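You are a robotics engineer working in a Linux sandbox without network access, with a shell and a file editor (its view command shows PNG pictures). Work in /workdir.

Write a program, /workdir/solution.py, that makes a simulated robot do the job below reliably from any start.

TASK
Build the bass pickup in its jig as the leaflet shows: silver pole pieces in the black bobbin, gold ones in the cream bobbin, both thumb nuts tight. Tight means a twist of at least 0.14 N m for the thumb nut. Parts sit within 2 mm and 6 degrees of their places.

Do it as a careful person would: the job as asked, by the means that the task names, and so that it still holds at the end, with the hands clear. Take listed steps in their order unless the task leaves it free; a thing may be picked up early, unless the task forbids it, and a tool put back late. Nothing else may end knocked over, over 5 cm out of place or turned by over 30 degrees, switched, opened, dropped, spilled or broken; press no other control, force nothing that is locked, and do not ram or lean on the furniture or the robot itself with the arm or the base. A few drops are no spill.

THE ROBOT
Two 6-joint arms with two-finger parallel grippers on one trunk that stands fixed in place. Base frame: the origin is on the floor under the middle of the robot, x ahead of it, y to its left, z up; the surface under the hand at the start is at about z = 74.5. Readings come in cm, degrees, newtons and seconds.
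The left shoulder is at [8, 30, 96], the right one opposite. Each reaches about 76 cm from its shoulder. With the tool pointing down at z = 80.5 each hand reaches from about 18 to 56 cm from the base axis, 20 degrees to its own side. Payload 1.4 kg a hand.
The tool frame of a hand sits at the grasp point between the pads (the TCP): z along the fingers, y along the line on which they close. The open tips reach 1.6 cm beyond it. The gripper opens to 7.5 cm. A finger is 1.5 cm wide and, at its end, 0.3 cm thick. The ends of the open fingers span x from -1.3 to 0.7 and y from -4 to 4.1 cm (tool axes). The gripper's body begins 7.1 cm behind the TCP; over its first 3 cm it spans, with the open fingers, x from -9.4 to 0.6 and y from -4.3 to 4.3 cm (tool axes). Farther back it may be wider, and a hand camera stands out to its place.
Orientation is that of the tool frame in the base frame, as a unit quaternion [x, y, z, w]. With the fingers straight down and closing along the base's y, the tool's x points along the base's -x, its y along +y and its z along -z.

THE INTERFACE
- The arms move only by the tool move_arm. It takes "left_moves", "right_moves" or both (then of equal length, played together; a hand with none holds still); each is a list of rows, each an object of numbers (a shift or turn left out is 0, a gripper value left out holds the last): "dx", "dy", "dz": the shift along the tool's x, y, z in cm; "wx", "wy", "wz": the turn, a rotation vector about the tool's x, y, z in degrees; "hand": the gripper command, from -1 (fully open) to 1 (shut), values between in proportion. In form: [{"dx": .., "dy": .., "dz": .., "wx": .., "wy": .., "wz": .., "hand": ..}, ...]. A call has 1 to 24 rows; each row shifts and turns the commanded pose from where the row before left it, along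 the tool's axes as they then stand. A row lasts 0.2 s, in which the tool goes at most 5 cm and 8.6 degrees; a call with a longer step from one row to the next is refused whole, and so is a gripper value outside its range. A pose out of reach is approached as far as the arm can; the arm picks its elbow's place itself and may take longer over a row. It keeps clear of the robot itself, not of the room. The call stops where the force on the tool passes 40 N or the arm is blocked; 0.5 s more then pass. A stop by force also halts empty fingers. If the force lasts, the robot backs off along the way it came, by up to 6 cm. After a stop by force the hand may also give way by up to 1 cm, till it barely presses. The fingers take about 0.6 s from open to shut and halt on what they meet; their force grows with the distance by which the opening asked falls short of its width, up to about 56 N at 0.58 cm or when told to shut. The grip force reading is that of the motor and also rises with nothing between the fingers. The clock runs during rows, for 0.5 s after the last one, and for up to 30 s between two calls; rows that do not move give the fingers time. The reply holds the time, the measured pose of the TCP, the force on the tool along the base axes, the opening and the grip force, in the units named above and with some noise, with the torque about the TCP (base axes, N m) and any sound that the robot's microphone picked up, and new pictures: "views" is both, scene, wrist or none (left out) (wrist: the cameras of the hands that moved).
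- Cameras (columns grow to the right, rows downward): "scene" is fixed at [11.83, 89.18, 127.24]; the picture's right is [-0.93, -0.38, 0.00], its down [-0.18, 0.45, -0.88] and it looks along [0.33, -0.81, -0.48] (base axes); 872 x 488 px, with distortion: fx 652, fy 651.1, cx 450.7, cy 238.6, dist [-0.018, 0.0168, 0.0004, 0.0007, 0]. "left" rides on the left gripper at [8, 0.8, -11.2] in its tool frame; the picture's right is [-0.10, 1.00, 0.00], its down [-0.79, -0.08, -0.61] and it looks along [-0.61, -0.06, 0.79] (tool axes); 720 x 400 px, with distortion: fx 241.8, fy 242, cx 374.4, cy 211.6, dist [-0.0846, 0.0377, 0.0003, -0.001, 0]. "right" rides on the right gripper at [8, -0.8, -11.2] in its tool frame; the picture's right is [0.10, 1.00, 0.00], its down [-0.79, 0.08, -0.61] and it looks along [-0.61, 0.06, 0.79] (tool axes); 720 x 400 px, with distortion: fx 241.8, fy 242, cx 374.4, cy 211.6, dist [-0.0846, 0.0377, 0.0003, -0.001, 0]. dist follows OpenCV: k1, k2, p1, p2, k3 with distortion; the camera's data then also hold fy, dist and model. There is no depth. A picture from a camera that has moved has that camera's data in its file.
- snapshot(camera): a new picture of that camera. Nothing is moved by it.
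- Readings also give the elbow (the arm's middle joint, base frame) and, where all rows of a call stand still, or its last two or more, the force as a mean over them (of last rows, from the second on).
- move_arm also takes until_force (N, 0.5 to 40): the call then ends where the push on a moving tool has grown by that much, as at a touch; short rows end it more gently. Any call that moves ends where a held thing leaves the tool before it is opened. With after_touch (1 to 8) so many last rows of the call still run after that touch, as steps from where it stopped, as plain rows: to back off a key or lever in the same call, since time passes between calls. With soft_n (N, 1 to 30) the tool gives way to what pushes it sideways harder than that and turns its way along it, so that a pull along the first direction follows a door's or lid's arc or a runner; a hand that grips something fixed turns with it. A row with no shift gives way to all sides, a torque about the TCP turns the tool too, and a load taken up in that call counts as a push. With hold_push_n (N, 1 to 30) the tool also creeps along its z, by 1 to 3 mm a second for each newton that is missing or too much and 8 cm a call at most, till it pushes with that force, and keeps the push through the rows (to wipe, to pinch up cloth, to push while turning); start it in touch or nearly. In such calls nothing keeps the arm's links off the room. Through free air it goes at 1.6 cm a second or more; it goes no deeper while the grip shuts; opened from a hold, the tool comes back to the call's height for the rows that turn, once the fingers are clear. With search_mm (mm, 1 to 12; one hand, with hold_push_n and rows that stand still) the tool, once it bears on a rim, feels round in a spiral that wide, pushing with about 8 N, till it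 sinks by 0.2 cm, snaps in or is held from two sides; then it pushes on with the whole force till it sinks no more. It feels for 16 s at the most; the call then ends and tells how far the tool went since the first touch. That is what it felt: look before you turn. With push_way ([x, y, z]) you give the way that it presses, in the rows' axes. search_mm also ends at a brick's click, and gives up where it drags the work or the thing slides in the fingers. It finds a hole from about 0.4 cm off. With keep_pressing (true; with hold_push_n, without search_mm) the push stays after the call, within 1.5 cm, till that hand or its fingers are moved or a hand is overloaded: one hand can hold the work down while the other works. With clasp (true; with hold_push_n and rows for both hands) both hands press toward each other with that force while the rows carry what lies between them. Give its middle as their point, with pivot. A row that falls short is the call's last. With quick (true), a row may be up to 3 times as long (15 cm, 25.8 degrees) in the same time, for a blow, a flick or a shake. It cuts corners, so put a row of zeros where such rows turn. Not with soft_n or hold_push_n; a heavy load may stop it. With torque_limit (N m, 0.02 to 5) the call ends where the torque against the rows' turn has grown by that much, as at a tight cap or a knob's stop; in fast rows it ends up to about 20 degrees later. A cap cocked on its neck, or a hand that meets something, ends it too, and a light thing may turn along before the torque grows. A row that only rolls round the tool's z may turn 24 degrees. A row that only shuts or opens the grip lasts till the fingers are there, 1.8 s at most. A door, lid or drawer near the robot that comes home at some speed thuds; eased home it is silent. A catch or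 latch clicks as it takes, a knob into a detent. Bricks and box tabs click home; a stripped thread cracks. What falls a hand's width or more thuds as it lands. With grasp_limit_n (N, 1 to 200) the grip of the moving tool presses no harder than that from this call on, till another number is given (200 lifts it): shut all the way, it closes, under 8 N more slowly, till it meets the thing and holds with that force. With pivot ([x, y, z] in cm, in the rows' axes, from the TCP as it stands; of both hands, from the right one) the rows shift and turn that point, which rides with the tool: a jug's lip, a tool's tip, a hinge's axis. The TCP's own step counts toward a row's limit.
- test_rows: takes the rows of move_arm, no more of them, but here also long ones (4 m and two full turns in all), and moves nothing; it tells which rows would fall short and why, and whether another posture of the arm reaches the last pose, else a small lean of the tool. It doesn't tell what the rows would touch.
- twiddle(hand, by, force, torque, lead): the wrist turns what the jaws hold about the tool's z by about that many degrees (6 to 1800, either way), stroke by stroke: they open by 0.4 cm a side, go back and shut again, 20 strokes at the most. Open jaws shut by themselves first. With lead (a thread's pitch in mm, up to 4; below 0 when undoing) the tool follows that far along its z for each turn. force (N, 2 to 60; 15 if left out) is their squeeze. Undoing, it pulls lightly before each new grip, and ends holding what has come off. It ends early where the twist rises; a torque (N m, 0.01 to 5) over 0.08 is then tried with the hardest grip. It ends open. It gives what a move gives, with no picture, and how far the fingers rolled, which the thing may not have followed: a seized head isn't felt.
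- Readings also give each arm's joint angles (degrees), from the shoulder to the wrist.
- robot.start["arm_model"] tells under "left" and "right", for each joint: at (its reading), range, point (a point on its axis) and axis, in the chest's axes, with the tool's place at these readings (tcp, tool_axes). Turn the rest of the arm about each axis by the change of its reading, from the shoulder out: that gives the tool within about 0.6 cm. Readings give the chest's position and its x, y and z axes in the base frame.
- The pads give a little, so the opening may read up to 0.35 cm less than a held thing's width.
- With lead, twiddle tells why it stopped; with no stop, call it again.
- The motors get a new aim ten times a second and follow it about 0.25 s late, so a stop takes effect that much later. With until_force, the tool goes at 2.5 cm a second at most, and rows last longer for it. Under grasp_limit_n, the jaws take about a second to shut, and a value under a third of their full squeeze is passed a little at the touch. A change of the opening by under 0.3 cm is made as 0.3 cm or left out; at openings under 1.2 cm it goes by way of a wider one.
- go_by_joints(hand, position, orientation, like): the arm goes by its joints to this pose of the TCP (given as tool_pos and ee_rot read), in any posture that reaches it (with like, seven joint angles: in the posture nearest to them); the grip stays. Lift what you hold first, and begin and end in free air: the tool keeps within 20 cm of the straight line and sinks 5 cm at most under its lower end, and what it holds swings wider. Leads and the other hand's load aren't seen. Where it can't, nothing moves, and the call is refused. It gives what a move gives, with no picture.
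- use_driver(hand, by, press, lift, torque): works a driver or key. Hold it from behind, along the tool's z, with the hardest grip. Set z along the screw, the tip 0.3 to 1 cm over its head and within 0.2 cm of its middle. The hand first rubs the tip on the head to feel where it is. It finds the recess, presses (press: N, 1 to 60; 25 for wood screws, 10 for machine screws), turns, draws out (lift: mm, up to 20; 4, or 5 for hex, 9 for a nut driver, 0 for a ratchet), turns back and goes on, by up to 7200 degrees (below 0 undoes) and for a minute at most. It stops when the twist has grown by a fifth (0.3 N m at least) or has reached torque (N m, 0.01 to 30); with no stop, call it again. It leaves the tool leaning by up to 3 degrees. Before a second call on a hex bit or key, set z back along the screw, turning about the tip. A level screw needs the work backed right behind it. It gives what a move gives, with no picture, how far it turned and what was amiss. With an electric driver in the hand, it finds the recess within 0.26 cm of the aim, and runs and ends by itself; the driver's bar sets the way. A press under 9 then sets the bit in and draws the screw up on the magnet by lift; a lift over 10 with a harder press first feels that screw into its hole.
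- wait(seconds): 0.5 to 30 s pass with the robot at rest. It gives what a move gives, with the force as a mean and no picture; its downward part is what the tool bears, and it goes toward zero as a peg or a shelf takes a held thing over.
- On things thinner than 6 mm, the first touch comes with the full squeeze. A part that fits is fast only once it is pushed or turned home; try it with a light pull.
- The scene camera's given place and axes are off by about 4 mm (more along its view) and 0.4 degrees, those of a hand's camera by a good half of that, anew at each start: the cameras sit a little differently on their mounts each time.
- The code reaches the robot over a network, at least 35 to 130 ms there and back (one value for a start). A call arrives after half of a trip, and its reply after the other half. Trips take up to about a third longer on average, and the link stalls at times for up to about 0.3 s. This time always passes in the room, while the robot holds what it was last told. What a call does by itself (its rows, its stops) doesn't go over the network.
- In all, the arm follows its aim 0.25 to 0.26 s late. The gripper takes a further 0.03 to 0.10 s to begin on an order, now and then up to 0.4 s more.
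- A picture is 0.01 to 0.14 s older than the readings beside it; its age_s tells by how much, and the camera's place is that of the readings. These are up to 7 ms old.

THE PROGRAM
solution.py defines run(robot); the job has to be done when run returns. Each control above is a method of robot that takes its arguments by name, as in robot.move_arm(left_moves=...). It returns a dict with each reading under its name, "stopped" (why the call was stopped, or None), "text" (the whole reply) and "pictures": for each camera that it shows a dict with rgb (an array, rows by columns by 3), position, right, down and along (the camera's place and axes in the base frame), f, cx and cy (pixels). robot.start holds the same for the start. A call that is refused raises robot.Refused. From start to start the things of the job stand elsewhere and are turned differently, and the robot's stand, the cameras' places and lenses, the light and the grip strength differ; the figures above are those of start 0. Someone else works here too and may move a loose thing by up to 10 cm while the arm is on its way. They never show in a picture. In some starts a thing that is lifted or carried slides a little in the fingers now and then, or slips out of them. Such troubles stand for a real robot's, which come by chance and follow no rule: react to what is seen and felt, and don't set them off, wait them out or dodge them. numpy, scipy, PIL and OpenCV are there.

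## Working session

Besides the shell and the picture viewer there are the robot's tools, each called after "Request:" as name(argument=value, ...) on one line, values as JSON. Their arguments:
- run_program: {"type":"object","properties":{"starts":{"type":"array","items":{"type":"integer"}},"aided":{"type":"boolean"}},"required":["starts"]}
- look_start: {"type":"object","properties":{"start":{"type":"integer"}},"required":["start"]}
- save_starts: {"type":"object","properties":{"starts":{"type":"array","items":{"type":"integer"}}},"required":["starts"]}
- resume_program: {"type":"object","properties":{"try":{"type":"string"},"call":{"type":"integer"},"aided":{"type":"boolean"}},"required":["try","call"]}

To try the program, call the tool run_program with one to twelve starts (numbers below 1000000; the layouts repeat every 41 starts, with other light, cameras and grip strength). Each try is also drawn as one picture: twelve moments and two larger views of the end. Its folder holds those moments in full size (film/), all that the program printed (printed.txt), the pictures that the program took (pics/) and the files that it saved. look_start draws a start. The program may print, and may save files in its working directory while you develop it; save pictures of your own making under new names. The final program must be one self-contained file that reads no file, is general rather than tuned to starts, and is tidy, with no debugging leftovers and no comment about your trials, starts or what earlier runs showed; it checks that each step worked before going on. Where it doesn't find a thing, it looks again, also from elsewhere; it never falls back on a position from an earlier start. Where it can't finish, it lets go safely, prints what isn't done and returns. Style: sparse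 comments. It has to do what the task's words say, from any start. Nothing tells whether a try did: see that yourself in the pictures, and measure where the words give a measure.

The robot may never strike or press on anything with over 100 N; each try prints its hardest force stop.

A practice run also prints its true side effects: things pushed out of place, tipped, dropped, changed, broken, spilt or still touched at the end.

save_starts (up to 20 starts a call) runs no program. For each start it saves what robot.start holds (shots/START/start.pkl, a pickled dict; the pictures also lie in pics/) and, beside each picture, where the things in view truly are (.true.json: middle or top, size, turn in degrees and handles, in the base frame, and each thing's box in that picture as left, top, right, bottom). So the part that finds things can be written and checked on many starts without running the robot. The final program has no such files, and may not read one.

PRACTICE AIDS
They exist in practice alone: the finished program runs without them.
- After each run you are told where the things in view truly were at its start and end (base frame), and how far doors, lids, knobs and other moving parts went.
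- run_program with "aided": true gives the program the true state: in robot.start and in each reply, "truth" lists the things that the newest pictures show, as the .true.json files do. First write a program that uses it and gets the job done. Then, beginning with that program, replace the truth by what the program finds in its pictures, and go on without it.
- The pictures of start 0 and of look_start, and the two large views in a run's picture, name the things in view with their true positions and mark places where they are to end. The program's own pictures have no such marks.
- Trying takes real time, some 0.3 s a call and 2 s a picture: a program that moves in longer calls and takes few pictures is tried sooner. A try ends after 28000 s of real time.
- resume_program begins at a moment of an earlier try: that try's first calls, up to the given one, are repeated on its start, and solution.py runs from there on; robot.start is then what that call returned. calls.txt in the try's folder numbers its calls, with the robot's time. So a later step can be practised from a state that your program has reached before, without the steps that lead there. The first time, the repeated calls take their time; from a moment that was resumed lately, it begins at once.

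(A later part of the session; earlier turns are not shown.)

```bash
cd /workdir; ls; wc -l src/*.py; cat runs/073_start1020/printed.txt | head -60; ls runs/073_start1020 runs/073_start1020/pics | tail -80
```

```text
go
lg
old
pics
pk
runs
shots
snap
solution.py
src
st
start0
tmp
   259 src/arm.py
   406 src/bench.py
    89 src/board.py
    36 src/build.py
    44 src/cam.py
    22 src/clear.py
    28 src/dbg.py
   227 src/detect.py
    47 src/dev.py
   114 src/edges.py
    25 src/ex.py
   365 src/job.py
    80 src/kin.py
    17 src/mont.py
   198 src/plan.py
    12 src/rect.py
    98 src/rig.py
    81 src/room.py
   204 src/shapes.py
    83 src/xp.py
  2435 total
Trying again: the pole is not where it was
Trying again: the pole cannot be reached
Trying again: the pole is of the other colour
Trying again: stopped in row 10 (right hand): the held thing left the tool; the commanded pose is now the measured one
Trying again: the cover was missed by the fingers
Trying again: the cover is not where it was
Trying again: a cover is lost
On the way to a viewpoint: the arm fell short
Trying again: a cover is lost
Trying again: a cover is lost
Trying again: a cover is lost
Trying again: a cover is lost
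Trying again: no cover is to be found
Trying again: a cover is lost
Trying again: no cover is to be found
Trying again: a cover is lost
Trying again: no cover is to be found
Trying again: a cover is lost
Not done: cover, thumb nut 1, thumb nut 2
910_right.json
910_right.png
912_right.json
912_right.png
914_right.json
914_right.png
916_right.json
916_right.png
918_right.json
918_right.png
923_left.json
923_left.png
925_left.json
925_left.png
927_left.json
927_left.png
929_left.json
929_left.png
931_left.json
931_left.png
936_right.json
936_right.png
938_right.json
938_right.png
940_right.json
940_right.png
942_right.json
942_right.png
944_right.json
944_right.png
946_right.json
946_right.png
948_right.json
948_right.png
950_right.json
950_right.png
952_right.json
952_right.png
954_right.json
954_right.png
956_right.json
956_right.png
958_right.json
958_right.png
960_right.json
960_right.png
962_right.json
962_right.png
964_right.json
964_right.png
966_right.json
966_right.png
969_right.json
969_right.png
971_right.json
971_right.png
973_right.json
973_right.png
975_right.json
975_right.png
977_right.json
977_right.png
980_right.json
980_right.png
982_right.json
982_right.png
984_right.json
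984_right.png
986_right.json
986_right.png
991_left.json
991_left.png
993_left.json
993_left.png
995_left.json
995_left.png
997_left.json
997_left.png
999_left.json
999_left.png
```

```bash
cd /workdir; cat src/detect.py
```

```text
from room import *


def ray_image(view):
    u, v = np.meshgrid(np.arange(-4.5, view.w + 8, 8), np.arange(-4.5, view.h + 8, 8))
    d = np.float32(view.rays(np.stack([u, v], -1))).reshape(*u.shape, 3)
    return cv2.resize(d, None, fx=8, fy=8, interpolation=cv2.INTER_LINEAR)[8:8 + view.h, 8:8 + view.w]


def grown(mask, pixels):
    return cv2.dilate(np.uint8(mask), cv2.getStructuringElement(cv2.MORPH_ELLIPSE, (2 * pixels + 1,) * 2)) > 0


def local_median(view, mask, size):
    """The median colour of the masked pixels round each pixel; the others are set to a checker that leaves it unchanged."""
    small, mask = view.img[1::3, 1::3], mask[1::3, 1::3]
    checker = 255 * (np.indices(mask.shape).sum(0) % 2)
    out = cv2.medianBlur(np.uint8(np.where(mask[..., None], small, checker[..., None])), size)
    out[cv2.blur(np.float32(mask), (size, size)) < 0.06] = np.median(small[mask], 0) if mask.any() else 0
    return cv2.resize(np.float32(out), (view.w, view.h))


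def foreground(view, board):
    """How surely each pixel shows a loose thing, and whether that can be told there."""
    d, eye = ray_image(view), np.float32(view.T[:3, 3])
    table, felt, rack = (eye + d * ((z - eye[2]) / np.minimum(d[..., 2:], -0.05)) for z in (TABLE, 0.0, RACKS[0][1][2]))
    x, y = felt[..., 0], np.abs(felt[..., 1])
    on_board, on_rack = hits_box(eye, table, *BOARD, 2), hits_box(eye, table, *RACKS[0], 2) | hits_box(eye, table, *RACKS[1], 2)
    on_felt = (np.abs(x) < 13.09) & (y < 30.58) & ~on_rack
    label = (x > -13.05) & (x < -11.15) & (y < 7.55)
    holes = (np.hypot(rack[..., 0] + 6, (np.abs(rack[..., 1]) - 11.9) % 4.2 - 2.1) < 0.55) & on_rack
    hand = np.zeros(d.shape[:2], bool)
    for tool_pose, width in view.hands:
        hidden = behind_hand(tool_pose, width, eye, table[1::3, 1::3].reshape(-1, 3)).reshape(table[1::3, 1::3].shape[:2])
        hand |= grown(cv2.resize(np.uint8(hidden), (view.w, view.h), interpolation=cv2.INTER_NEAREST), 3)
    hidden = hand | (d[..., 2] > -0.2) | (np.abs(table[..., :2]) > (42, 50)).any(-1) | (table[..., 0] > 21) & (np.abs(table[..., 1]) < 33)
    for lo, hi in [BEAM] + POSTS:
        hidden |= grown(hits_box(np.float32(move(board, eye)), np.float32(move(board, table)), lo, hi, 1.05), 4)
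    wood = is_wood(view.img)
    hue = (view.img[..., 2] + 10) / (view.img[..., 0] + 10)
    hue /= np.median(hue[wood & ~hidden & ~on_felt]) if (wood & ~hidden & ~on_felt).any() else 0.5
    brass = (hue < 0.62) & ~hidden
    unknown = grown(label | holes | hits_box(eye, table, *JIG, 2) | hits_box(eye, table, *JIG_RIM, 2), 2) | hidden
    unknown |= grown((table[..., 0] > 16.5) & (np.abs(table[..., 1]) < 33) & (hue > 1.2), 2)
    here, odd = np.log(view.img + 10), np.full(d.shape[:2], 99.0, np.float32)
    for mask, plain, slack in ((~on_board, wood, 1.0), (on_felt, is_felt(view.img), 1.0), (on_rack, wood, 1.3),
                               (on_board & ~on_felt & ~on_rack, wood, 2.0)):
        change = here - np.log(local_median(view, mask & plain & ~unknown, 31) + 10)
        light = change.mean(-1)
        measure = np.sqrt((np.maximum(light, 0) / 0.3) ** 2 + (np.minimum(light, 0) / 0.65) ** 2
                          + ((change[..., 0] - change[..., 1]) / 0.16) ** 2 + ((change[..., 2] - change[..., 1]) / 0.2) ** 2) / slack
        odd = np.where(grown(mask, 1), np.minimum(odd, measure), odd)
    loose = np.maximum(odd ** 4 / (1 + odd ** 4), brass & unknown)
    return cv2.morphologyEx(loose, cv2.MORPH_OPEN, np.ones((3, 3))), ~unknown | brass


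def silhouette(shape, T, view):
    mask = np.zeros((view.h, view.w), np.uint8)
    for solid in shape.solids:
        uv = view.project(move(T, solid.points))
        if (uv > -2000).all():
            cv2.fillConvexPoly(mask, cv2.convexHull(np.int32(np.round(uv * 8))), 1, shift=3)
    return mask > 0


def resting(shape, rest, x):
    """Poses at x, y, heading and tilt (two angles), each let down until it touches; a tilt that nothing props is taken back."""
    shares = np.array([1.0, 0.8, 0.5, 0.0] if x[:, 3:].any() else [0.0])
    tilts = (shares[:, None, None] * np.c_[x[:, 3:], 0 * x[:, 0]]).reshape(-1, 3)
    x = np.tile(x, (len(shares), 1))
    T = np.tile(np.eye(4), (len(x), 1, 1))
    T[:, :3, :3] = (Rotation.from_rotvec(x[:, 2:3] * [0, 0, 1], True) * Rotation.from_rotvec(tilts, True)).as_matrix() @ rest
    T[:, :2, 3] = x[:, :2]
    points = np.r_[shape.points, shape.skin[:, :3]]
    P = placed(np.float32(T), np.float32(points[(points @ rest.T)[:, 2] < 0.1][::2]))
    inner = P[..., :2] + 0.15 * unit(x[:, None, :2] - P[..., :2]) * (np.abs(tilts).max(1) < 10)[:, None, None]
    T[:, 2, 3] = (support(inner[..., 0], inner[..., 1]) - P[..., 2]).max(1)
    T = T.reshape(len(shares), -1, 4, 4)
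    return T[np.argmax(np.diff(T[..., 2, 3], axis=0, append=99) > 0, 0), np.arange(T.shape[1])]


def open_ground(x, y):
    """Whether a place is clear of the leaflet and the shirt."""
    return ((x < 17.5) | (np.abs(y) > 30)) & (np.hypot(x - 1, y - 52) > 13)


class Evidence:
    """What the views show of loose things that are not yet accounted for."""

    def __init__(self, views, board):
        self.views, self.maps = views, []
        for view in views:
            loose, known = foreground(view, board)
            near = np.minimum((25 * ray_image(view)[..., 2] / view.T[2, 3]) ** 2, 1)
            near[[0, -1]], near[:, [0, -1]] = 0, 0
            self.maps.append(np.float32(np.dstack([loose * known * near, known * near])))

    def explain(self, shape, T):
        for view, loose in zip(self.views, self.maps):
            loose[grown(silhouette(shape, T, view), 2)] = 0

    def at(self, k, P):
        view = self.views[k]
        return view.sample(self.maps[k], view.pixels(np.float32(P - view.T[:3, 3]) @ np.float32(view.T[:3, :3])))

    def peaks(self, height, radius, count):
        """Places where a thing of this size may lie."""
        cell = max(0.2, radius / 4)
        x, y = np.meshgrid(np.arange(-36, 21, cell), np.arange(-48, 48, cell))
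        P = np.dstack([x, y, support(x, y) + height])
        sums = sum(self.at(k, P) for k in range(len(self.views)))
        layer = sums[..., 0] / (sums[..., 1] + 0.3) * (P[..., 2] < height + 1)
        size = radius / cell
        blob = np.dot(np.dstack([cv2.GaussianBlur(layer, (0, 0), k * size, borderType=cv2.BORDER_CONSTANT) for k in (0.6, 2)]), np.float32([1, -0.8]))
        top = (blob == cv2.dilate(blob, np.ones((int(3 * size) | 1,) * 2))) & (blob > 0.04) & open_ground(x, y)
        return P[top][np.argsort(-blob[top])[:count], :2]

    def best_views(self, centre, count):
        around = centre + lattice([-1, 0, 1], [-1, 0, 1], [0])
        worth = np.array([(self.at(k, around)[:, 1].mean() + 0.02) * unit(view.T[:3, 3] - centre)[2] * in_sight(view, around).mean()
                          for k, view in enumerate(self.views)])
        return [k for k in np.argsort(-worth)[:count] if worth[k] > 0]

    def cover(self, shape, T, chosen, grow=0.0):
        """For poses T, the loose and the judged area inside the silhouettes."""
        scale = 1 + 2 * grow / shape.size
        P, N, sums = placed(T, shape.skin[:, :3] * scale), (shape.skin[:, 3:] * scale.prod() / scale) @ np.swapaxes(T[:, :3, :3], 1, 2), 0
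        for k in chosen:
            eye = self.views[k].T[:3, 3]
            facing = (N * unit(eye - P)).sum(-1)
            if P[..., 2].min() < 0:
                facing *= ~hits_box(eye, P, *BOARD, 0.995)
            sums = sums + self.at(k, P) * np.maximum(facing, 0)[..., None]
        if shape is POLE and not grow and T[0, 2, 2] > 0.9:
            # The side of a silver pole mirrors what it stands on, so it counts only if it shows.
            side = shape.skin[:, 5] == 0
            sums[:, side] *= ((sums[:, side] @ [1, -0.6]).sum(1) > 0)[:, None, None]
        return sums.sum(1)

    def search(self, shape, rest, tilt, seed, known, rng):
        """The best pose near seed, first by silhouettes and then by edges, and how good it is."""
        chosen = self.best_views(np.r_[seed, 0.5], 7)
        if not chosen:
            return 0.0, None
        spread = np.array([0.3 * shape.radius, 0.3 * shape.radius, 25, tilt, tilt])
        x = np.r_[seed, 0, 0, 0] + rng.normal(size=(400, 5)) * spread * [1, 1, 2.4 if shape is BOBBIN else 15, 1, 1]
        for _ in range(9):
            T = resting(shape, rest, x)
            sums = self.cover(shape, T, chosen)
            loose, judged = sums.T
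            score = loose - 0.45 * judged
            best = np.argsort(-score)[:8]
            spread = spread * 0.7
            x = np.r_[x[best], x[np.repeat(best, 10)] + rng.normal(size=(80, 5)) * spread]
        if score[best[0]] < 0.1:
            return 0.0, None
        views, x = [self.views[k] for k in chosen[:6]], x[0]
        fits = [T[best[0]]]
        if shape is not POLE:
            spread, x = np.array([0.1 * shape.radius, 0.1 * shape.radius, 6, 0.7 * tilt, 0.7 * tilt]), x[None]
            for count in (800, 300, 150, 80):
                x = np.r_[x, x[rng.integers(len(x), size=count)] + rng.normal(size=(count, 5)) * spread]
                T = resting(shape, rest, x)
                x, spread = x[np.argsort(-edge_scores(shape, T, views, known))[:6]], spread / 2
            fits.append(resting(shape, rest, x)[0])
        spread = np.diag([0.5 + tilt / 8, 0.5 + tilt / 8, 6, 0.25, 0.25, 0.05]) ** 2
        T, _, share = max((fit_part(shape, T, spread, views, 0.3, known) for T in fits), key=lambda fit: fit[2])
        inside, snug, wide = (self.cover(shape, T[None], chosen, grow)[0] for grow in (0.0, 0.1, 0.6))
        full, around = inside[0] / (inside[1] + 0.1), (wide - snug)[0] / (abs(wide - snug)[1] + 1)
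        far = min(np.linalg.norm(T[:3, 3] - view.T[:3, 3]) for view in views)
        return share + 0.3 * (full - np.clip(around, 0, 1)) - 0.01 * max(far - 35, 0), T

    def find(self, shape, count, known, misses=()):
        """The likeliest places of so many parts of this shape; a place where the fingers found nothing counts less."""
        rng = np.random.default_rng(0)
        candidates = [self.search(shape, rest, tilt, seed, known, rng) for rest, height, radius, tilt in RESTS[shape.name]
                      for seed in self.peaks(height, radius, 2 * count + 3)]
        candidates = [(quality - 0.1 * sum(np.linalg.norm(T[:3, 3] - p) < 0.6 for p in misses), T) for quality, T in candidates
                      if quality > 0.3 and open_ground(*T[:2, 3])]
        found = []
        for quality, T in sorted(candidates, key=lambda c: -c[0]):
            clash = any(overlap(shape, T, *other) for other in known + [(shape, at) for at in found])
            DEBUG.append((shape, quality, T, clash, len(found) < count))  # dev
            if quality > 0.45 and len(found) < count and not clash:
                found.append(T)
                self.explain(shape, T)
        return found


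DEBUG = []  # dev
UPRIGHT, LEANING, LYING, NUT_LYING, UPTURNED = (rot([0, angle, 0]) for angle in (0, 32, 90, 79.5, 180))
# How each part may rest: its turn, the height and size of its trace, and how far it may tilt.
RESTS = {"cover": [(UPRIGHT, 1.2, 3.0, 6)],
         "bobbin": [(UPRIGHT, 0.9, 2.2, 18), (LEANING, 1.0, 2.2, 6), (LEANING.T, 1.0, 2.2, 6), (LYING, 1.2, 2.0, 5)],
         "nut": [(NUT_LYING, 1.1, 0.9, 12), (LYING, 1.1, 0.9, 0), (UPRIGHT, 2.3, 0.9, 0), (UPTURNED, 0.9, 0.9, 0)],
         "pole": [(UPRIGHT, 2.15, 0.45, 0), (LYING, 0.5, 0.55, 10)]}


def overlap(shape, T, other, at):
    P = move(inv(at) @ T, 0.8 * shape.skin[:, :3])
    return np.min([s.distance(P) for s in other.solids]) < -0.1


def in_sight(view, P):
    uv = view.project(P)
    seen = (uv > 2).all(1) & (uv < [view.w - 3, view.h - 3]).all(1)
    for tool_pose, width in view.hands:
        seen &= ~behind_hand(tool_pose, width, view.T[:3, 3], P)
    return seen


def paleness(shape, T, views):
    """Above 0 for a silver pole or a cream bobbin, by its median colour against the wood's. Slanting views glare, so they come last."""
    normals = unit(shape.skin[:, 3:])
    P, N = move(T, shape.skin[:, :3] * (0.8 + 0.2 * np.abs(normals))), normals @ T[:3, :3].T
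    telling, seen = np.abs(normals[:, 2]) > 0 if shape is BOBBIN else N[:, 2] > 0.5, []
    for view in views:
        facing = (N * unit(view.T[:3, 3] - P)).sum(1)
        on = telling & (facing > 0.15) & in_sight(view, P)
        if on.any():
            seen.append(((facing[on] ** 2).sum() / np.linalg.norm(view.T[:3, 3] - T[:3, 3]), view, P[on]))
    seen = [(view.sample(view.img, view.project(P)) + 5) / (np.median(view.img[is_wood(view.img)], 0) + 5)
            for worth, view, P in sorted(seen, key=lambda s: -s[0])[:3] if worth > 0.4 * max(s[0] for s in seen)]
    if not seen:
        return 0.0
    c = np.median(np.concatenate(seen), 0)
    return math.log(c[2] / c[0] / 0.9 if shape is POLE else c[1] / (0.45 + 0.3 * abs(T[2, 2])))
```

```bash
cd /workdir; cat src/bench.py
```

```text
from rig import *

STOCK = ((COVER, 1), (BOBBIN, 2), (NUT, 2), (POLE, 8))


def truth(bench, shape, T): return bench.robot.error(shape, T)  # dev
class Part:
    """A part's pose is None while it is lost, and sharp once it has been measured from near by."""

    def __init__(self, shape):
        self.shape, self.pose, self.paleness = shape, None, 0.0
        self.sharp, self.fitted, self.failures, self.rests = False, False, 0, []


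def backed(T, distance):
    """The pose drawn back upward in the plane of its fingers."""
    return frame(None, distance * unit([0, 0, 1] - T[2, 1] * T[:3, 1])) @ T


def squared(T, pivot):
    """A part that was at T (tool axes), once closing fingers have turned its axis into the plane of their pads."""
    slant, pivot = T[1, 2] * (abs(T[1, 2]) < 0.85), frame(None, pivot)
    return pivot @ frame(rot(np.degrees(np.arcsin(slant)) * unit(np.cross([0, 1, 0], T[:3, 2])))) @ inv(pivot) @ T


def distinct(marks, order, gap, count):
    """The first so many in this order whose marks lie apart."""
    chosen = []
    while len(order) and len(chosen) < count:
        chosen.append(order[0])
        order = order[np.linalg.norm(marks[order] - marks[order[0]], axis=1) > gap]
    return np.array(chosen)


def spread_in(R, turn, shift):
    """A covariance of turns and shifts that are given along the axes R."""
    both = np.kron(np.eye(2), R)
    return both @ np.diag(np.r_[turn, shift]) ** 2 @ both.T


class Bench(Rig):
    """Finding, taking and setting down the parts."""

    def __init__(self, robot, board):
        super().__init__(robot, board)
        self.parts = [Part(shape) for shape, count in STOCK for _ in range(count)]
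        self.studs = [frame(None, (0, y, PLATE + 0.65)) for y in (-STUD, STUD)]
        self.held, self.holder, self.in_hand, self.held_width = None, None, None, 0.0
        self.exit, self.alike, self.shade = np.eye(4), None, 0
        self.misses, self.pushed, self.chance = [], [], np.random.default_rng(0)

    def things(self, but=None, near=None):
        found = [(p.shape, p.pose) for p in self.parts if p is not but and p is not self.held and p.pose is not None] + [RAILS_AT]
        return [(shape, T) for shape, T in found if near is None or np.linalg.norm(T[:3, 3] - near[:3, 3]) < shape.radius + 7]

    def map_room(self, but=None):
        self.room.update(self.things(but) + [(STUD_POST, T) for T in self.studs])

    def take_stock(self, views, wanted=None):
        """Looks in the views for the wanted part, or for all that are lost."""
        evidence = Evidence(views, self.board)
        for thing in self.things():
            evidence.explain(*thing)
        for shape, _ in STOCK:
            lost = [p for p in self.parts if p.shape is shape and p.pose is None and wanted in (None, p)]
            for part, T in zip(lost, evidence.find(shape, len(lost), self.things(), self.misses) if lost else []):
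                part.pose, part.sharp = T, wanted is part or shape is POLE and abs(T[2, 2]) > 0.9
                part.paleness = paleness(shape, T, views) if shape in (POLE, BOBBIN) else 0.0
                note("found", shape.name, T[:3, 3], T[:3, 2], "%.2f" % part.paleness, truth(self, shape, T))
        self.map_room()

    def views_of(self, targets, distance, turns):
        """Pictures of the targets from these sides, by the hand that sees them better."""
        views = []
        for target, turn in zip(targets, turns):
            options = {hand: self.viewpoint(hand, target, distance, turn) for hand in HANDS}
            hand = min(HANDS, key=lambda h: options[h][0] + 1.5 * (h not in self.busy))
            if options[hand][0] < np.inf:
                views.append(self.view_from(self.use(hand), options[hand][1]))
        return views

    def look_for(self, part, trail=()):
        """Seeks a part at the place where it was last and along its trail, and then farther round it."""
        place, views = np.r_[part.pose[:2, 3], 0.5], []
        if support(*place[:2]) > 1 and self.refit(part, self.views_of([part.pose[:3, 3]] * 2, 16, (-30, 30))):
            part.sharp = True
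            return
        for targets, turns in (([place, place, *trail], (-35, 35, 35, -35)), (place + lattice((7, -7), (7, -7), [0]), (0, 0, 0, 0))):
            views += self.views_of(targets, 20, np.add(turns, self.chance.normal() * 10 * min(part.failures, 2)))
            part.pose = None
            self.take_stock(views, part)
            if part.pose is not None:
                part.sharp = np.linalg.norm(part.pose[:2, 3] - place[:2]) < 6
                return
        raise Trouble(f"a {part.shape.name} is lost")

    def refit(self, part, views, reach=0.6):
        """Measures a part anew where it rests. Tells whether it is there."""
        spread = spread_in(np.eye(3), (0.5, 0.5, 4), (reach / 2, reach / 2, 0.02))
        others = self.things(part, part.pose)
        T, _, share = max((fit_part(part.shape, part.pose, spread, views, r, others) for r in (0.1, reach)), key=lambda fit: fit[2])
        note("  refit", part.shape.name, "share %.2f" % share, twist(T, part.pose), [v.agree for v in views], truth(self, part.shape, T))
        if share > 0.22:
            part.pose = T
        return share > (0.22 if reach < 0.5 else 0.27)

    def spots(self, part, toward, count=5):
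        """Free, flat places where a part can be set down."""
        self.map_room(part)
        size = part.shape.radius
        P = move(inv(self.board), lattice(np.arange(28, 54, 2.0), np.arange(-46, 47, 2.0), [FELT_HEIGHT]))
        ring = np.concatenate([circle(np.zeros(3), r, 16)[:, 0] for r in np.linspace(0.1, 1, 5)])
        ground, around = support(P[:, 0], P[:, 1]), P[:, None] + ring * (size + 0.6)
        flat = np.ptp(support(around[..., 0], around[..., 1]), axis=1) < 0.01
        T = np.array([frame(None, (*p[:2], z)) for p, z in zip(P, ground)])
        free = flat & (ground < 0.1) & (self.room.gaps(T, ring * (size + 1.2), [1])[0] > -1.0)
        roomy = sum(np.maximum(self.room.gaps(T, ring * (size + more), [2])[0], -2) for more in (1, 3, 6))
        cost = np.linalg.norm(P - toward, axis=1) / 20 + np.abs(move(self.board, P)[:, 0] - 42) / 8 - roomy / 2 - ground
        chosen = []
        for k in np.flatnonzero(free)[np.argsort(cost[free])]:
            if len(chosen) < count and all(np.linalg.norm(T[k, :3, 3] - other[:3, 3]) > 12 for other in chosen):
                chosen.append(T[k])
        return chosen

    def rests(self, part, toward, ways):
        """Poses in which the part may be set down on its way."""
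        return [spot @ raised(way, -move(way, part.shape.points)[:, 2].min()) for spot in self.spots(part, toward) for way in ways]

    def hardness(self, grasps, at):
        """What the easiest grasp of a part at this pose costs, with the arm, the tool's pose and the grasp's number."""
        options = []
        for arm in self.arms.values():
            cost, T = reach_costs(arm, self.room, grasps, at)
            k = np.argmin(cost + grasps.costs)
            options.append((min(cost[k] + grasps.costs[k], HOPELESS), arm, T[k], k))
        return min(options, key=lambda option: option[0])

    def pushes(self, shape, at):
        """The pushes that the arms can give a part at this pose: their costs, the new poses, and each one's arm, path and kind."""
        found = []
        # A corner in a hole presses the part down, and felt then holds it fast.
        for in_hole in (False, True)[:1 + int(support(*at[:2, 3]) < 0)]:
            frames, poses, risks = slides(self.room, shape, at, in_hole)
            fingers, efforts = PUSHERS[in_hole]
            for arm, line in ((arm, line) for arm in self.arms.values() for line in np.flatnonzero(np.isfinite(risks).any(1))):
                T = frames[line] @ fingers[:, None]
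                on = T[:, 0, :2, 2] @ unit(at[:2, 3] - arm.shoulder) > 0.65 * np.linalg.norm(T[:, 0, :2, 2], axis=1)
                if on.any():
                    T, cost = T[on], np.maximum.accumulate(arm.strain(T[on][:, ::2]), 1) + efforts[on, None]
                    on = cost < np.inf
                    cost[on] += self.room.crowding(T[:, ::2][on], 0.0, 0.0)
                    cost = risks[line] + 0.3 * np.maximum.accumulate(cost, 1).repeat(2, 1)[:, 1:]
                    kind = np.r_[frames[line, 0, :2, 0], in_hole]
                    found += [(cost[:, k].min(), poses[line, k], (arm, raised(T[cost[:, k].argmin(), :k + 1], -0.45 * in_hole), poses[line, k], kind))
                              for k in np.flatnonzero(cost.min(0) < np.inf)]
        return found

    def remoteness(self, T):
        """A rough measure of how hard flat parts are to bring within reach: best is near, pointing at a shoulder and not behind the board."""
        out = T[..., None, :2, 3] - [arm.shoulder for arm in self.arms.values()]
        far = (np.linalg.norm(out, axis=-1) + 3 * np.abs(unit(out) @ T[..., :2, :1])[..., 0]).min(-1)
        x, y = T[..., 0, 3], T[..., 1, 3]
        return 0.7 * (far.clip(60, None) + (x > 10) * (support(x, y) < 0) * np.maximum(36 - np.abs(y), 0))

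    def plan_push(self, part):
        """Looks some pushes ahead for a way to where a flat part is easier to take. Gives the first push."""
        grasps, beam, seen, plans = ROUGH_GRASPS[part.shape.name], [(0.0, part.pose, None)], [], []
        failed = [kind for place, kind in self.pushed if np.linalg.norm(place - part.pose[:3, 3]) < 1.5]
        for depth in range(10):
            seen += [at for _, at, _ in beam]
            options = [(cost + 1 + more + 4 * sum(first is None and np.linalg.norm(push[3] - kind) < 0.6 for kind in failed), end, first or push)
                       for cost, at, first in beam for more, end, push in self.pushes(part.shape, at)]
            ends = np.array([end for _, end, _ in options] + seen)
            marks = np.c_[ends[:, :2, 3], 3 * np.linalg.matrix_power(ends[:, :2, :2], 2)[:, 0]]
            costs = np.array([cost for cost, _, _ in options] + [-np.inf] * len(seen)) + self.remoteness(ends)
            chosen = np.array([k for k in distinct(marks, np.argsort(costs), 1.0, 150) if k < len(options)])
            if not len(chosen):
                break
            hard = np.array([self.hardness(grasps, ends[k])[0] for k in chosen])
            plans += [(h >= HOPELESS, costs[k] + h, options[k][2]) for k, h in zip(chosen, hard)]
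            beam = [options[k] for k in distinct(marks, chosen[np.argsort(costs[chosen] + hard)], 2.5, 6)]
            note("   beam", len(options), "%.1f %.1f" % ((costs[chosen] + hard).min(), hard.min()), *[np.r_[T[:2, 3], (rotvec(T[:3, :3])[2] + 90) % 180 - 90].round() for _, T, _ in beam])
            if hard.min() < (3 if depth < 2 else HOPELESS):
                break
        return min(plans, key=lambda plan: plan[:2])[2] if plans else None

    def push(self, part, arm, path, end, kind):
        self.pushed.append((part.pose[:3, 3], kind))
        self.use(arm.hand)
        self.map_room()
        self.travel(arm, raised(path[0], 2.4), opening=0.0)
        for height in (1.3, 0.9, 0.0):
            arm.look()
            arm.line(raised(path[0], height), 0.7, free=height > 0)
        note("  push from", twist(arm.pose, path[0]), arm.q, truth(self, part.shape, part.pose))
        arm.follow([arm.joints_for(shifted(a, twist(b, a) * k / 3)) for a, b in zip(path, path[1:]) for k in (1, 2, 3)], free=False)
        note("  push to", twist(arm.pose, path[-1]), arm.q, truth(self, part.shape, end))
        start, part.pose, part.sharp = part.pose, end, False
        arm.line(frame(None, 0.5 * unit((path[0] - path[-1])[:3, 3]) + (0, 0, 2.5)) @ arm.pose, 0.7)
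        self.map_room()
        way = (start - end)[:3, 3] * [1, 1, 0]
        self.look_for(part, [np.r_[end[:2, 3], 0.5] + share * way for share in (0.5, 1.0) if np.linalg.norm(way) > 8])

    def ease(self, part, stuck):
        """Moves a part that cannot be taken well to a better place. Tells whether it could."""
        self.map_room(part)
        grasps, flat = ROUGH_GRASPS[part.shape.name], part.shape in (BOBBIN, COVER) and abs(part.pose[2, 2]) > 0.5 and part.pose[2, 3] < PLATE
        cost, arm, T, k = self.hardness(grasps, part.pose)
        note("rough", part.shape.name, part.pose[:3, 3], arm.hand, "%.1f" % cost, arm.joints_for(T), grasps.widths[k], grasps.poses[k][:3, 3])
        push = self.plan_push(part) if flat and (cost > 11.5 or stuck) else None
        if push:
            note("push", part.shape.name, part.pose[:3, 3], "yaw %.0f" % ((rotvec(part.pose[:3, :3])[2] + 90) % 180 - 90), *(push and (push[0].hand, push[2][:3, 3], "%.0f" % ((rotvec(push[2][:3, :3])[2] + 90) % 180 - 90), push[1][0][2, :3], push[1][0][:2, 3], (push[1][-1] - push[1][0])[:2, 3], push[3][2]) or ()))
            self.push(part, *push)
        elif cost < HOPELESS:
            self.pick(part, arm, T, grasps, k)
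            self.set_down()
        return push is not None or cost < HOPELESS

    def route(self, part, goal):
        """The first leg of a part's best way to its goal: the grasp's cost, the arm, its pose, the grasps, the one to use, and where to go."""
        shape, grasps = part.shape, GRASPS[part.shape.name]
        halfway, on_side = (part.pose[:3, 3] + goal[:3, 3]) / 2, shape is BOBBIN and abs(part.pose[2, 2]) < 0.5
        self.map_room(part)

        def costs(at, **options):
            return np.array([reach_costs(arm, self.room, grasps, at, **options)[0] for arm in self.arms.values()])

        if on_side:
            part.pose = max(part.pose @ grasps.alike, key=lambda T: T[2, 0] + 0.1 * unit(T[:3, 3]) @ T[:3, 2])
            grasps = FACE_GRASPS
        start = costs(part.pose) + grasps.costs + [[0.3 * (hand not in self.busy)] for hand in HANDS]
        start += self.chance.random(start.shape) * min(part.failures, 3)
        topple = on_side or shape is NUT and part.pose[2, 2] < -0.5
        if topple:
            # Let go at this slant, it falls flat.
            targets = self.rests(part, halfway, SPINS[::3] @ frame(rot([0, -45 if on_side else 115, 0])))
            total = start + [costs(at) for at in targets]
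        else:
            end = costs(goal, steep=28 if shape in (POLE, NUT) else 3) + np.where(grasps.exits.any(1) | (shape is not BOBBIN), 0, np.inf)
            # A nut that is poised on its knurl may tip unseen as it is gripped, so it is better laid down first.
            targets, total = [goal], (start + end)[None] + 6 * (shape is NUT and part.pose[2, 2] < 0.11)
        if not topple and total.min() > REGRASP + 1:
            ways = {NUT: [np.eye(4), *SPINS[::3] @ frame(NUT_LYING)], POLE: [np.eye(4), *SPINS[:18:3] @ frame(LYING)]}.get(shape, SPINS[:18:3])
            rests = self.rests(part, halfway, ways)
            there = np.array([costs(at) for at in rests])
            stay = np.array([REGRASP * (1 + 2 * sum(np.allclose(at, old) for old in part.rests)) for at in rests])
            last = (there + end + grasps.costs).min((1, 2)) + stay
            more = np.array([((c + there + grasps.costs).min((1, 2)) + last).min() for c in there]) + stay
            targets, total = targets + rests, np.r_[total, start + there + np.minimum(last, more)[:, None, None]]
        leg, hand, k = np.unravel_index(total.argmin(), total.shape)
        arm = self.arms[HANDS[hand]]
        note("route", shape.name, part.pose[:3, 3], arm.hand, "cost %.1f direct %.1f start %.1f" % (total.min(), total[0].min(), start[hand, k]), "to", targets[leg][:3, 3], targets[leg][:3, 2], "G", rotvec(DOWN @ grasps.poses[k][:3, :3]).round(), grasps.poses[k][:3, 3])
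        cost = start[hand, k] if np.isfinite(total.min()) else np.inf
        return cost, arm, reach_costs(arm, self.room, grasps, part.pose)[1][k], grasps, k, targets[leg]

    def pick(self, part, arm, T, grasps, number):
        self.use(arm.hand)
        self.map_room(part)
        grasp, self.alike = inv(part.pose) @ T, grasps.alike
        width, self.exit = grasps.widths[number], frame(None, grasps.exits[number])
        in_holes = grasps.exits[number].any()
        spare = 0.65 if in_holes else next((s for s in (1.8, 1.4, 1.0) if self.room.gaps(T, finger_points(width + s), [1])[0] > 0), 0.8)
        self.map_room()
        self.travel(arm, backed(T @ self.exit, 2.0 if in_holes else part.shape.size[2] / 2 + 2.5), opening=width + spare)
        stops, views = [grasp @ self.exit] * int(in_holes) + [grasp], []
        for k in range(8):
            views.append(arm.look())
            if not self.refit(part, views[-1:], 0.3 if k else 0.6):
                self.give_up(part, arm, "is not where it was")
            off = twist(part.pose @ stops[0], arm.pose)
            note("  off", off, arm.q)
            if np.linalg.norm(off[3:5]) < 0.17 + 0.03 * k and abs(off[5]) < 0.11 + 0.03 * k + 0.2 * (len(stops) - 1):
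                stops.pop(0)
                if not stops:
                    break
            if k == 7 or arm.line(part.pose @ stops[0], 1.0):
                self.give_up(part, arm, "cannot be reached")
        if part.shape is POLE:
            before, part.paleness = part.paleness, (part.paleness + 2 * paleness(part.shape, part.pose, views)) / 3
            note("  paleness %.2f -> %.2f" % (before, part.paleness))
            self.check_colour(part, before, arm)
        if in_holes:
            arm.sink(FINGER_CORNER, move(arm.pose, FINGER_CORNER)[2] - 0.25)
        arm.grip(0, GRIP[part.shape.name])
        note("  closed", arm.width, width)
        by_wall = in_holes and width < 2.5
        if not (0.25 if by_wall else width - 0.45) < arm.width < width + 0.3:
            self.misses.append(part.pose[:3, 3])
            arm.grip(width + spare)
            self.give_up(part, arm, "was missed by the fingers")
        view = arm.look()
        if part.shape in (POLE, NUT):
            T = squared(inv(view.tool) @ part.pose, (0, 0, 1.05))
            part.pose = view.tool @ frame(T[:3, :3], T[:3, 3] * [1, 0, 1])
        elif by_wall:
            part.pose = view.tool @ squared(inv(view.tool) @ part.pose, FINGER_CORNER)
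        self.refit(part, [view], 0.3)
        self.held, self.holder, self.in_hand, self.held_width = part, arm, inv(view.tool) @ part.pose, arm.width
        note("  in hand", self.in_hand[:3, 3], self.in_hand[:3, 2])
        self.map_room()
        self.check(arm.line(backed(arm.pose, 2.5), 1.0))

    def give_up(self, part, arm, why):
        part.sharp = False
        if arm:
            self.withdraw(arm)
        raise Trouble(f"the {part.shape.name} {why}")

    def check_colour(self, part, before, arm=None):
        if part.paleness * self.shade < 0 <= before * self.shade:
            if arm:
                self.withdraw(arm)
            raise Trouble(f"the {part.shape.name} is of the other colour")

    def check(self, stopped=None):
        """Makes sure that the part is still in the hand."""
        if self.holder.width < self.held_width - 0.4 or stopped:
            raise Trouble(stopped or "the part slipped out")

    def see_held(self):
        """Measures where the part sits in the fingers; how far it is from the camera cannot be seen."""
        arm, shape = self.holder, self.held.shape
        view = arm.look()
        T = view.tool @ self.in_hand
        sight, others = unit(T[:3, 3] - view.T[:3, 3]), self.things(near=T)
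        spread = spread_in(view.tool[:3, :3], (0.7, 1.0 if shape in (POLE, NUT) else 3.0, 0.7), (0, 0, 0))
        spread[3:, 3:] = 0.12 ** 2 * (np.eye(3) - 0.97 * np.outer(sight, sight))
        fits = [fit_part(shape, T, spread, [view], 0.3, others)]
        fits += [fit_part(shape, T, spread, [view], 0.1, others), fit_part(shape, T, 6 * spread, [view], 0.65, others)]
        T = fits[np.argmax([fit[2] - handicap for fit, handicap in zip(fits, (0, 0.03, 0.12))])][0]
        note("  held", shape.name, "shares", np.array([f[2] for f in fits]), twist(inv(view.tool) @ T, self.in_hand), view.agree, truth(self, shape, T))
        self.in_hand = inv(view.tool) @ T

    def carry(self, target, height):
        """Brings the held part to this height over its target. Gives the pose that it is to take there."""
        arm, shape = self.holder, self.held.shape
        grasps = Grasps([(inv(self.in_hand), self.held_width, 0.0, None)], self.alike)
        cost, T = reach_costs(arm, self.room, grasps, target, spare=0.4, least=-0.25)
        note("carry cost", cost)
        if not np.isfinite(cost[0]):
            raise Trouble(f"the {shape.name} sits badly in the hand")
        self.travel(arm, raised(T[0], height), move(self.in_hand, shape.points))
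        self.check()
        return T[0] @ self.in_hand

    def lower(self, pose):
        """Moves the held part onto this pose and lets go."""
        arm = self.holder
        for height in (0.6, -0.1):
            self.see_held()
            goal = raised(pose, height) @ inv(self.in_hand)
            self.check(arm.line(goal, 0.5, free=height > 0))
            note("  lower", twist(arm.pose, goal))
        self.release(pose)

    def release(self, pose):
        arm, part = self.holder, self.held
        arm.grip(self.held_width + 0.7)
        part.pose, part.sharp, self.held = pose, False, None
        self.withdraw(arm)
        self.map_room()

    def withdraw(self, arm):
        out = arm.pose @ self.exit
        arm.follow([arm.joints_for(backed(out, height)) for height in (0, 0.6, 1.2, 1.9, 2.6)])

    def set_down(self):
        """Frees the hand: a part that is still held is put on a free spot just as it sits in the fingers."""
        arm, part = self.holder, self.held
        arm.grip(0, GRIP[part.shape.name])
        if arm.width > self.held_width - 0.4:
            arm.line(raised(arm.pose, 2.0))
            load = move(self.in_hand, part.shape.points)
            now = frame((arm.pose @ self.in_hand)[:3, :3]) @ inv(self.in_hand)
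            low = min(move(now, load)[:, 2].min(), move(now, finger_points(arm.width))[:, 2].min() - 0.1)
            poses = np.array([raised(spot, -low) @ turn @ now for spot in self.spots(part, arm.pose[:3, 3]) for turn in SPINS])
            goal = poses[np.argmin(arm.strain(poses) + arm.strain(raised(poses, 3.0)) + self.room.crowding(raised(poses, 0.3), arm.width, 0.7))]
            self.travel(arm, raised(goal, 1.5), load)
            arm.look()
            arm.line(goal, 0.5, free=False)
        self.release(arm.pose @ self.in_hand)

    def fetch(self, part, goal):
        """Ends with the part in a hand that can put it at its goal."""
        before = part.paleness
        for count in range(10):
            for _ in range(2):
                if not part.sharp:
                    self.look_for(part)
            self.check_colour(part, before)
            cost, *grasp, target = self.route(part, goal)
            stuck = count == 0 and part.failures % 3 == 2
            if cost > (4.5 if stuck else 9) and self.ease(part, stuck):
                continue
            if np.isinf(cost):
                self.give_up(part, None, "is out of the hands' reach")
            self.pick(part, *grasp)
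            if target is goal:
                return
            part.rests.append(target)
            self.lower(self.carry(target, 1.5))
        raise Trouble(f"the {part.shape.name} cannot be taken the right way")


REGRASP, HOPELESS = 2.0, 14.0
GRIP = {"pole": 25, "nut": 25, "bobbin": 28, "cover": 28}
```

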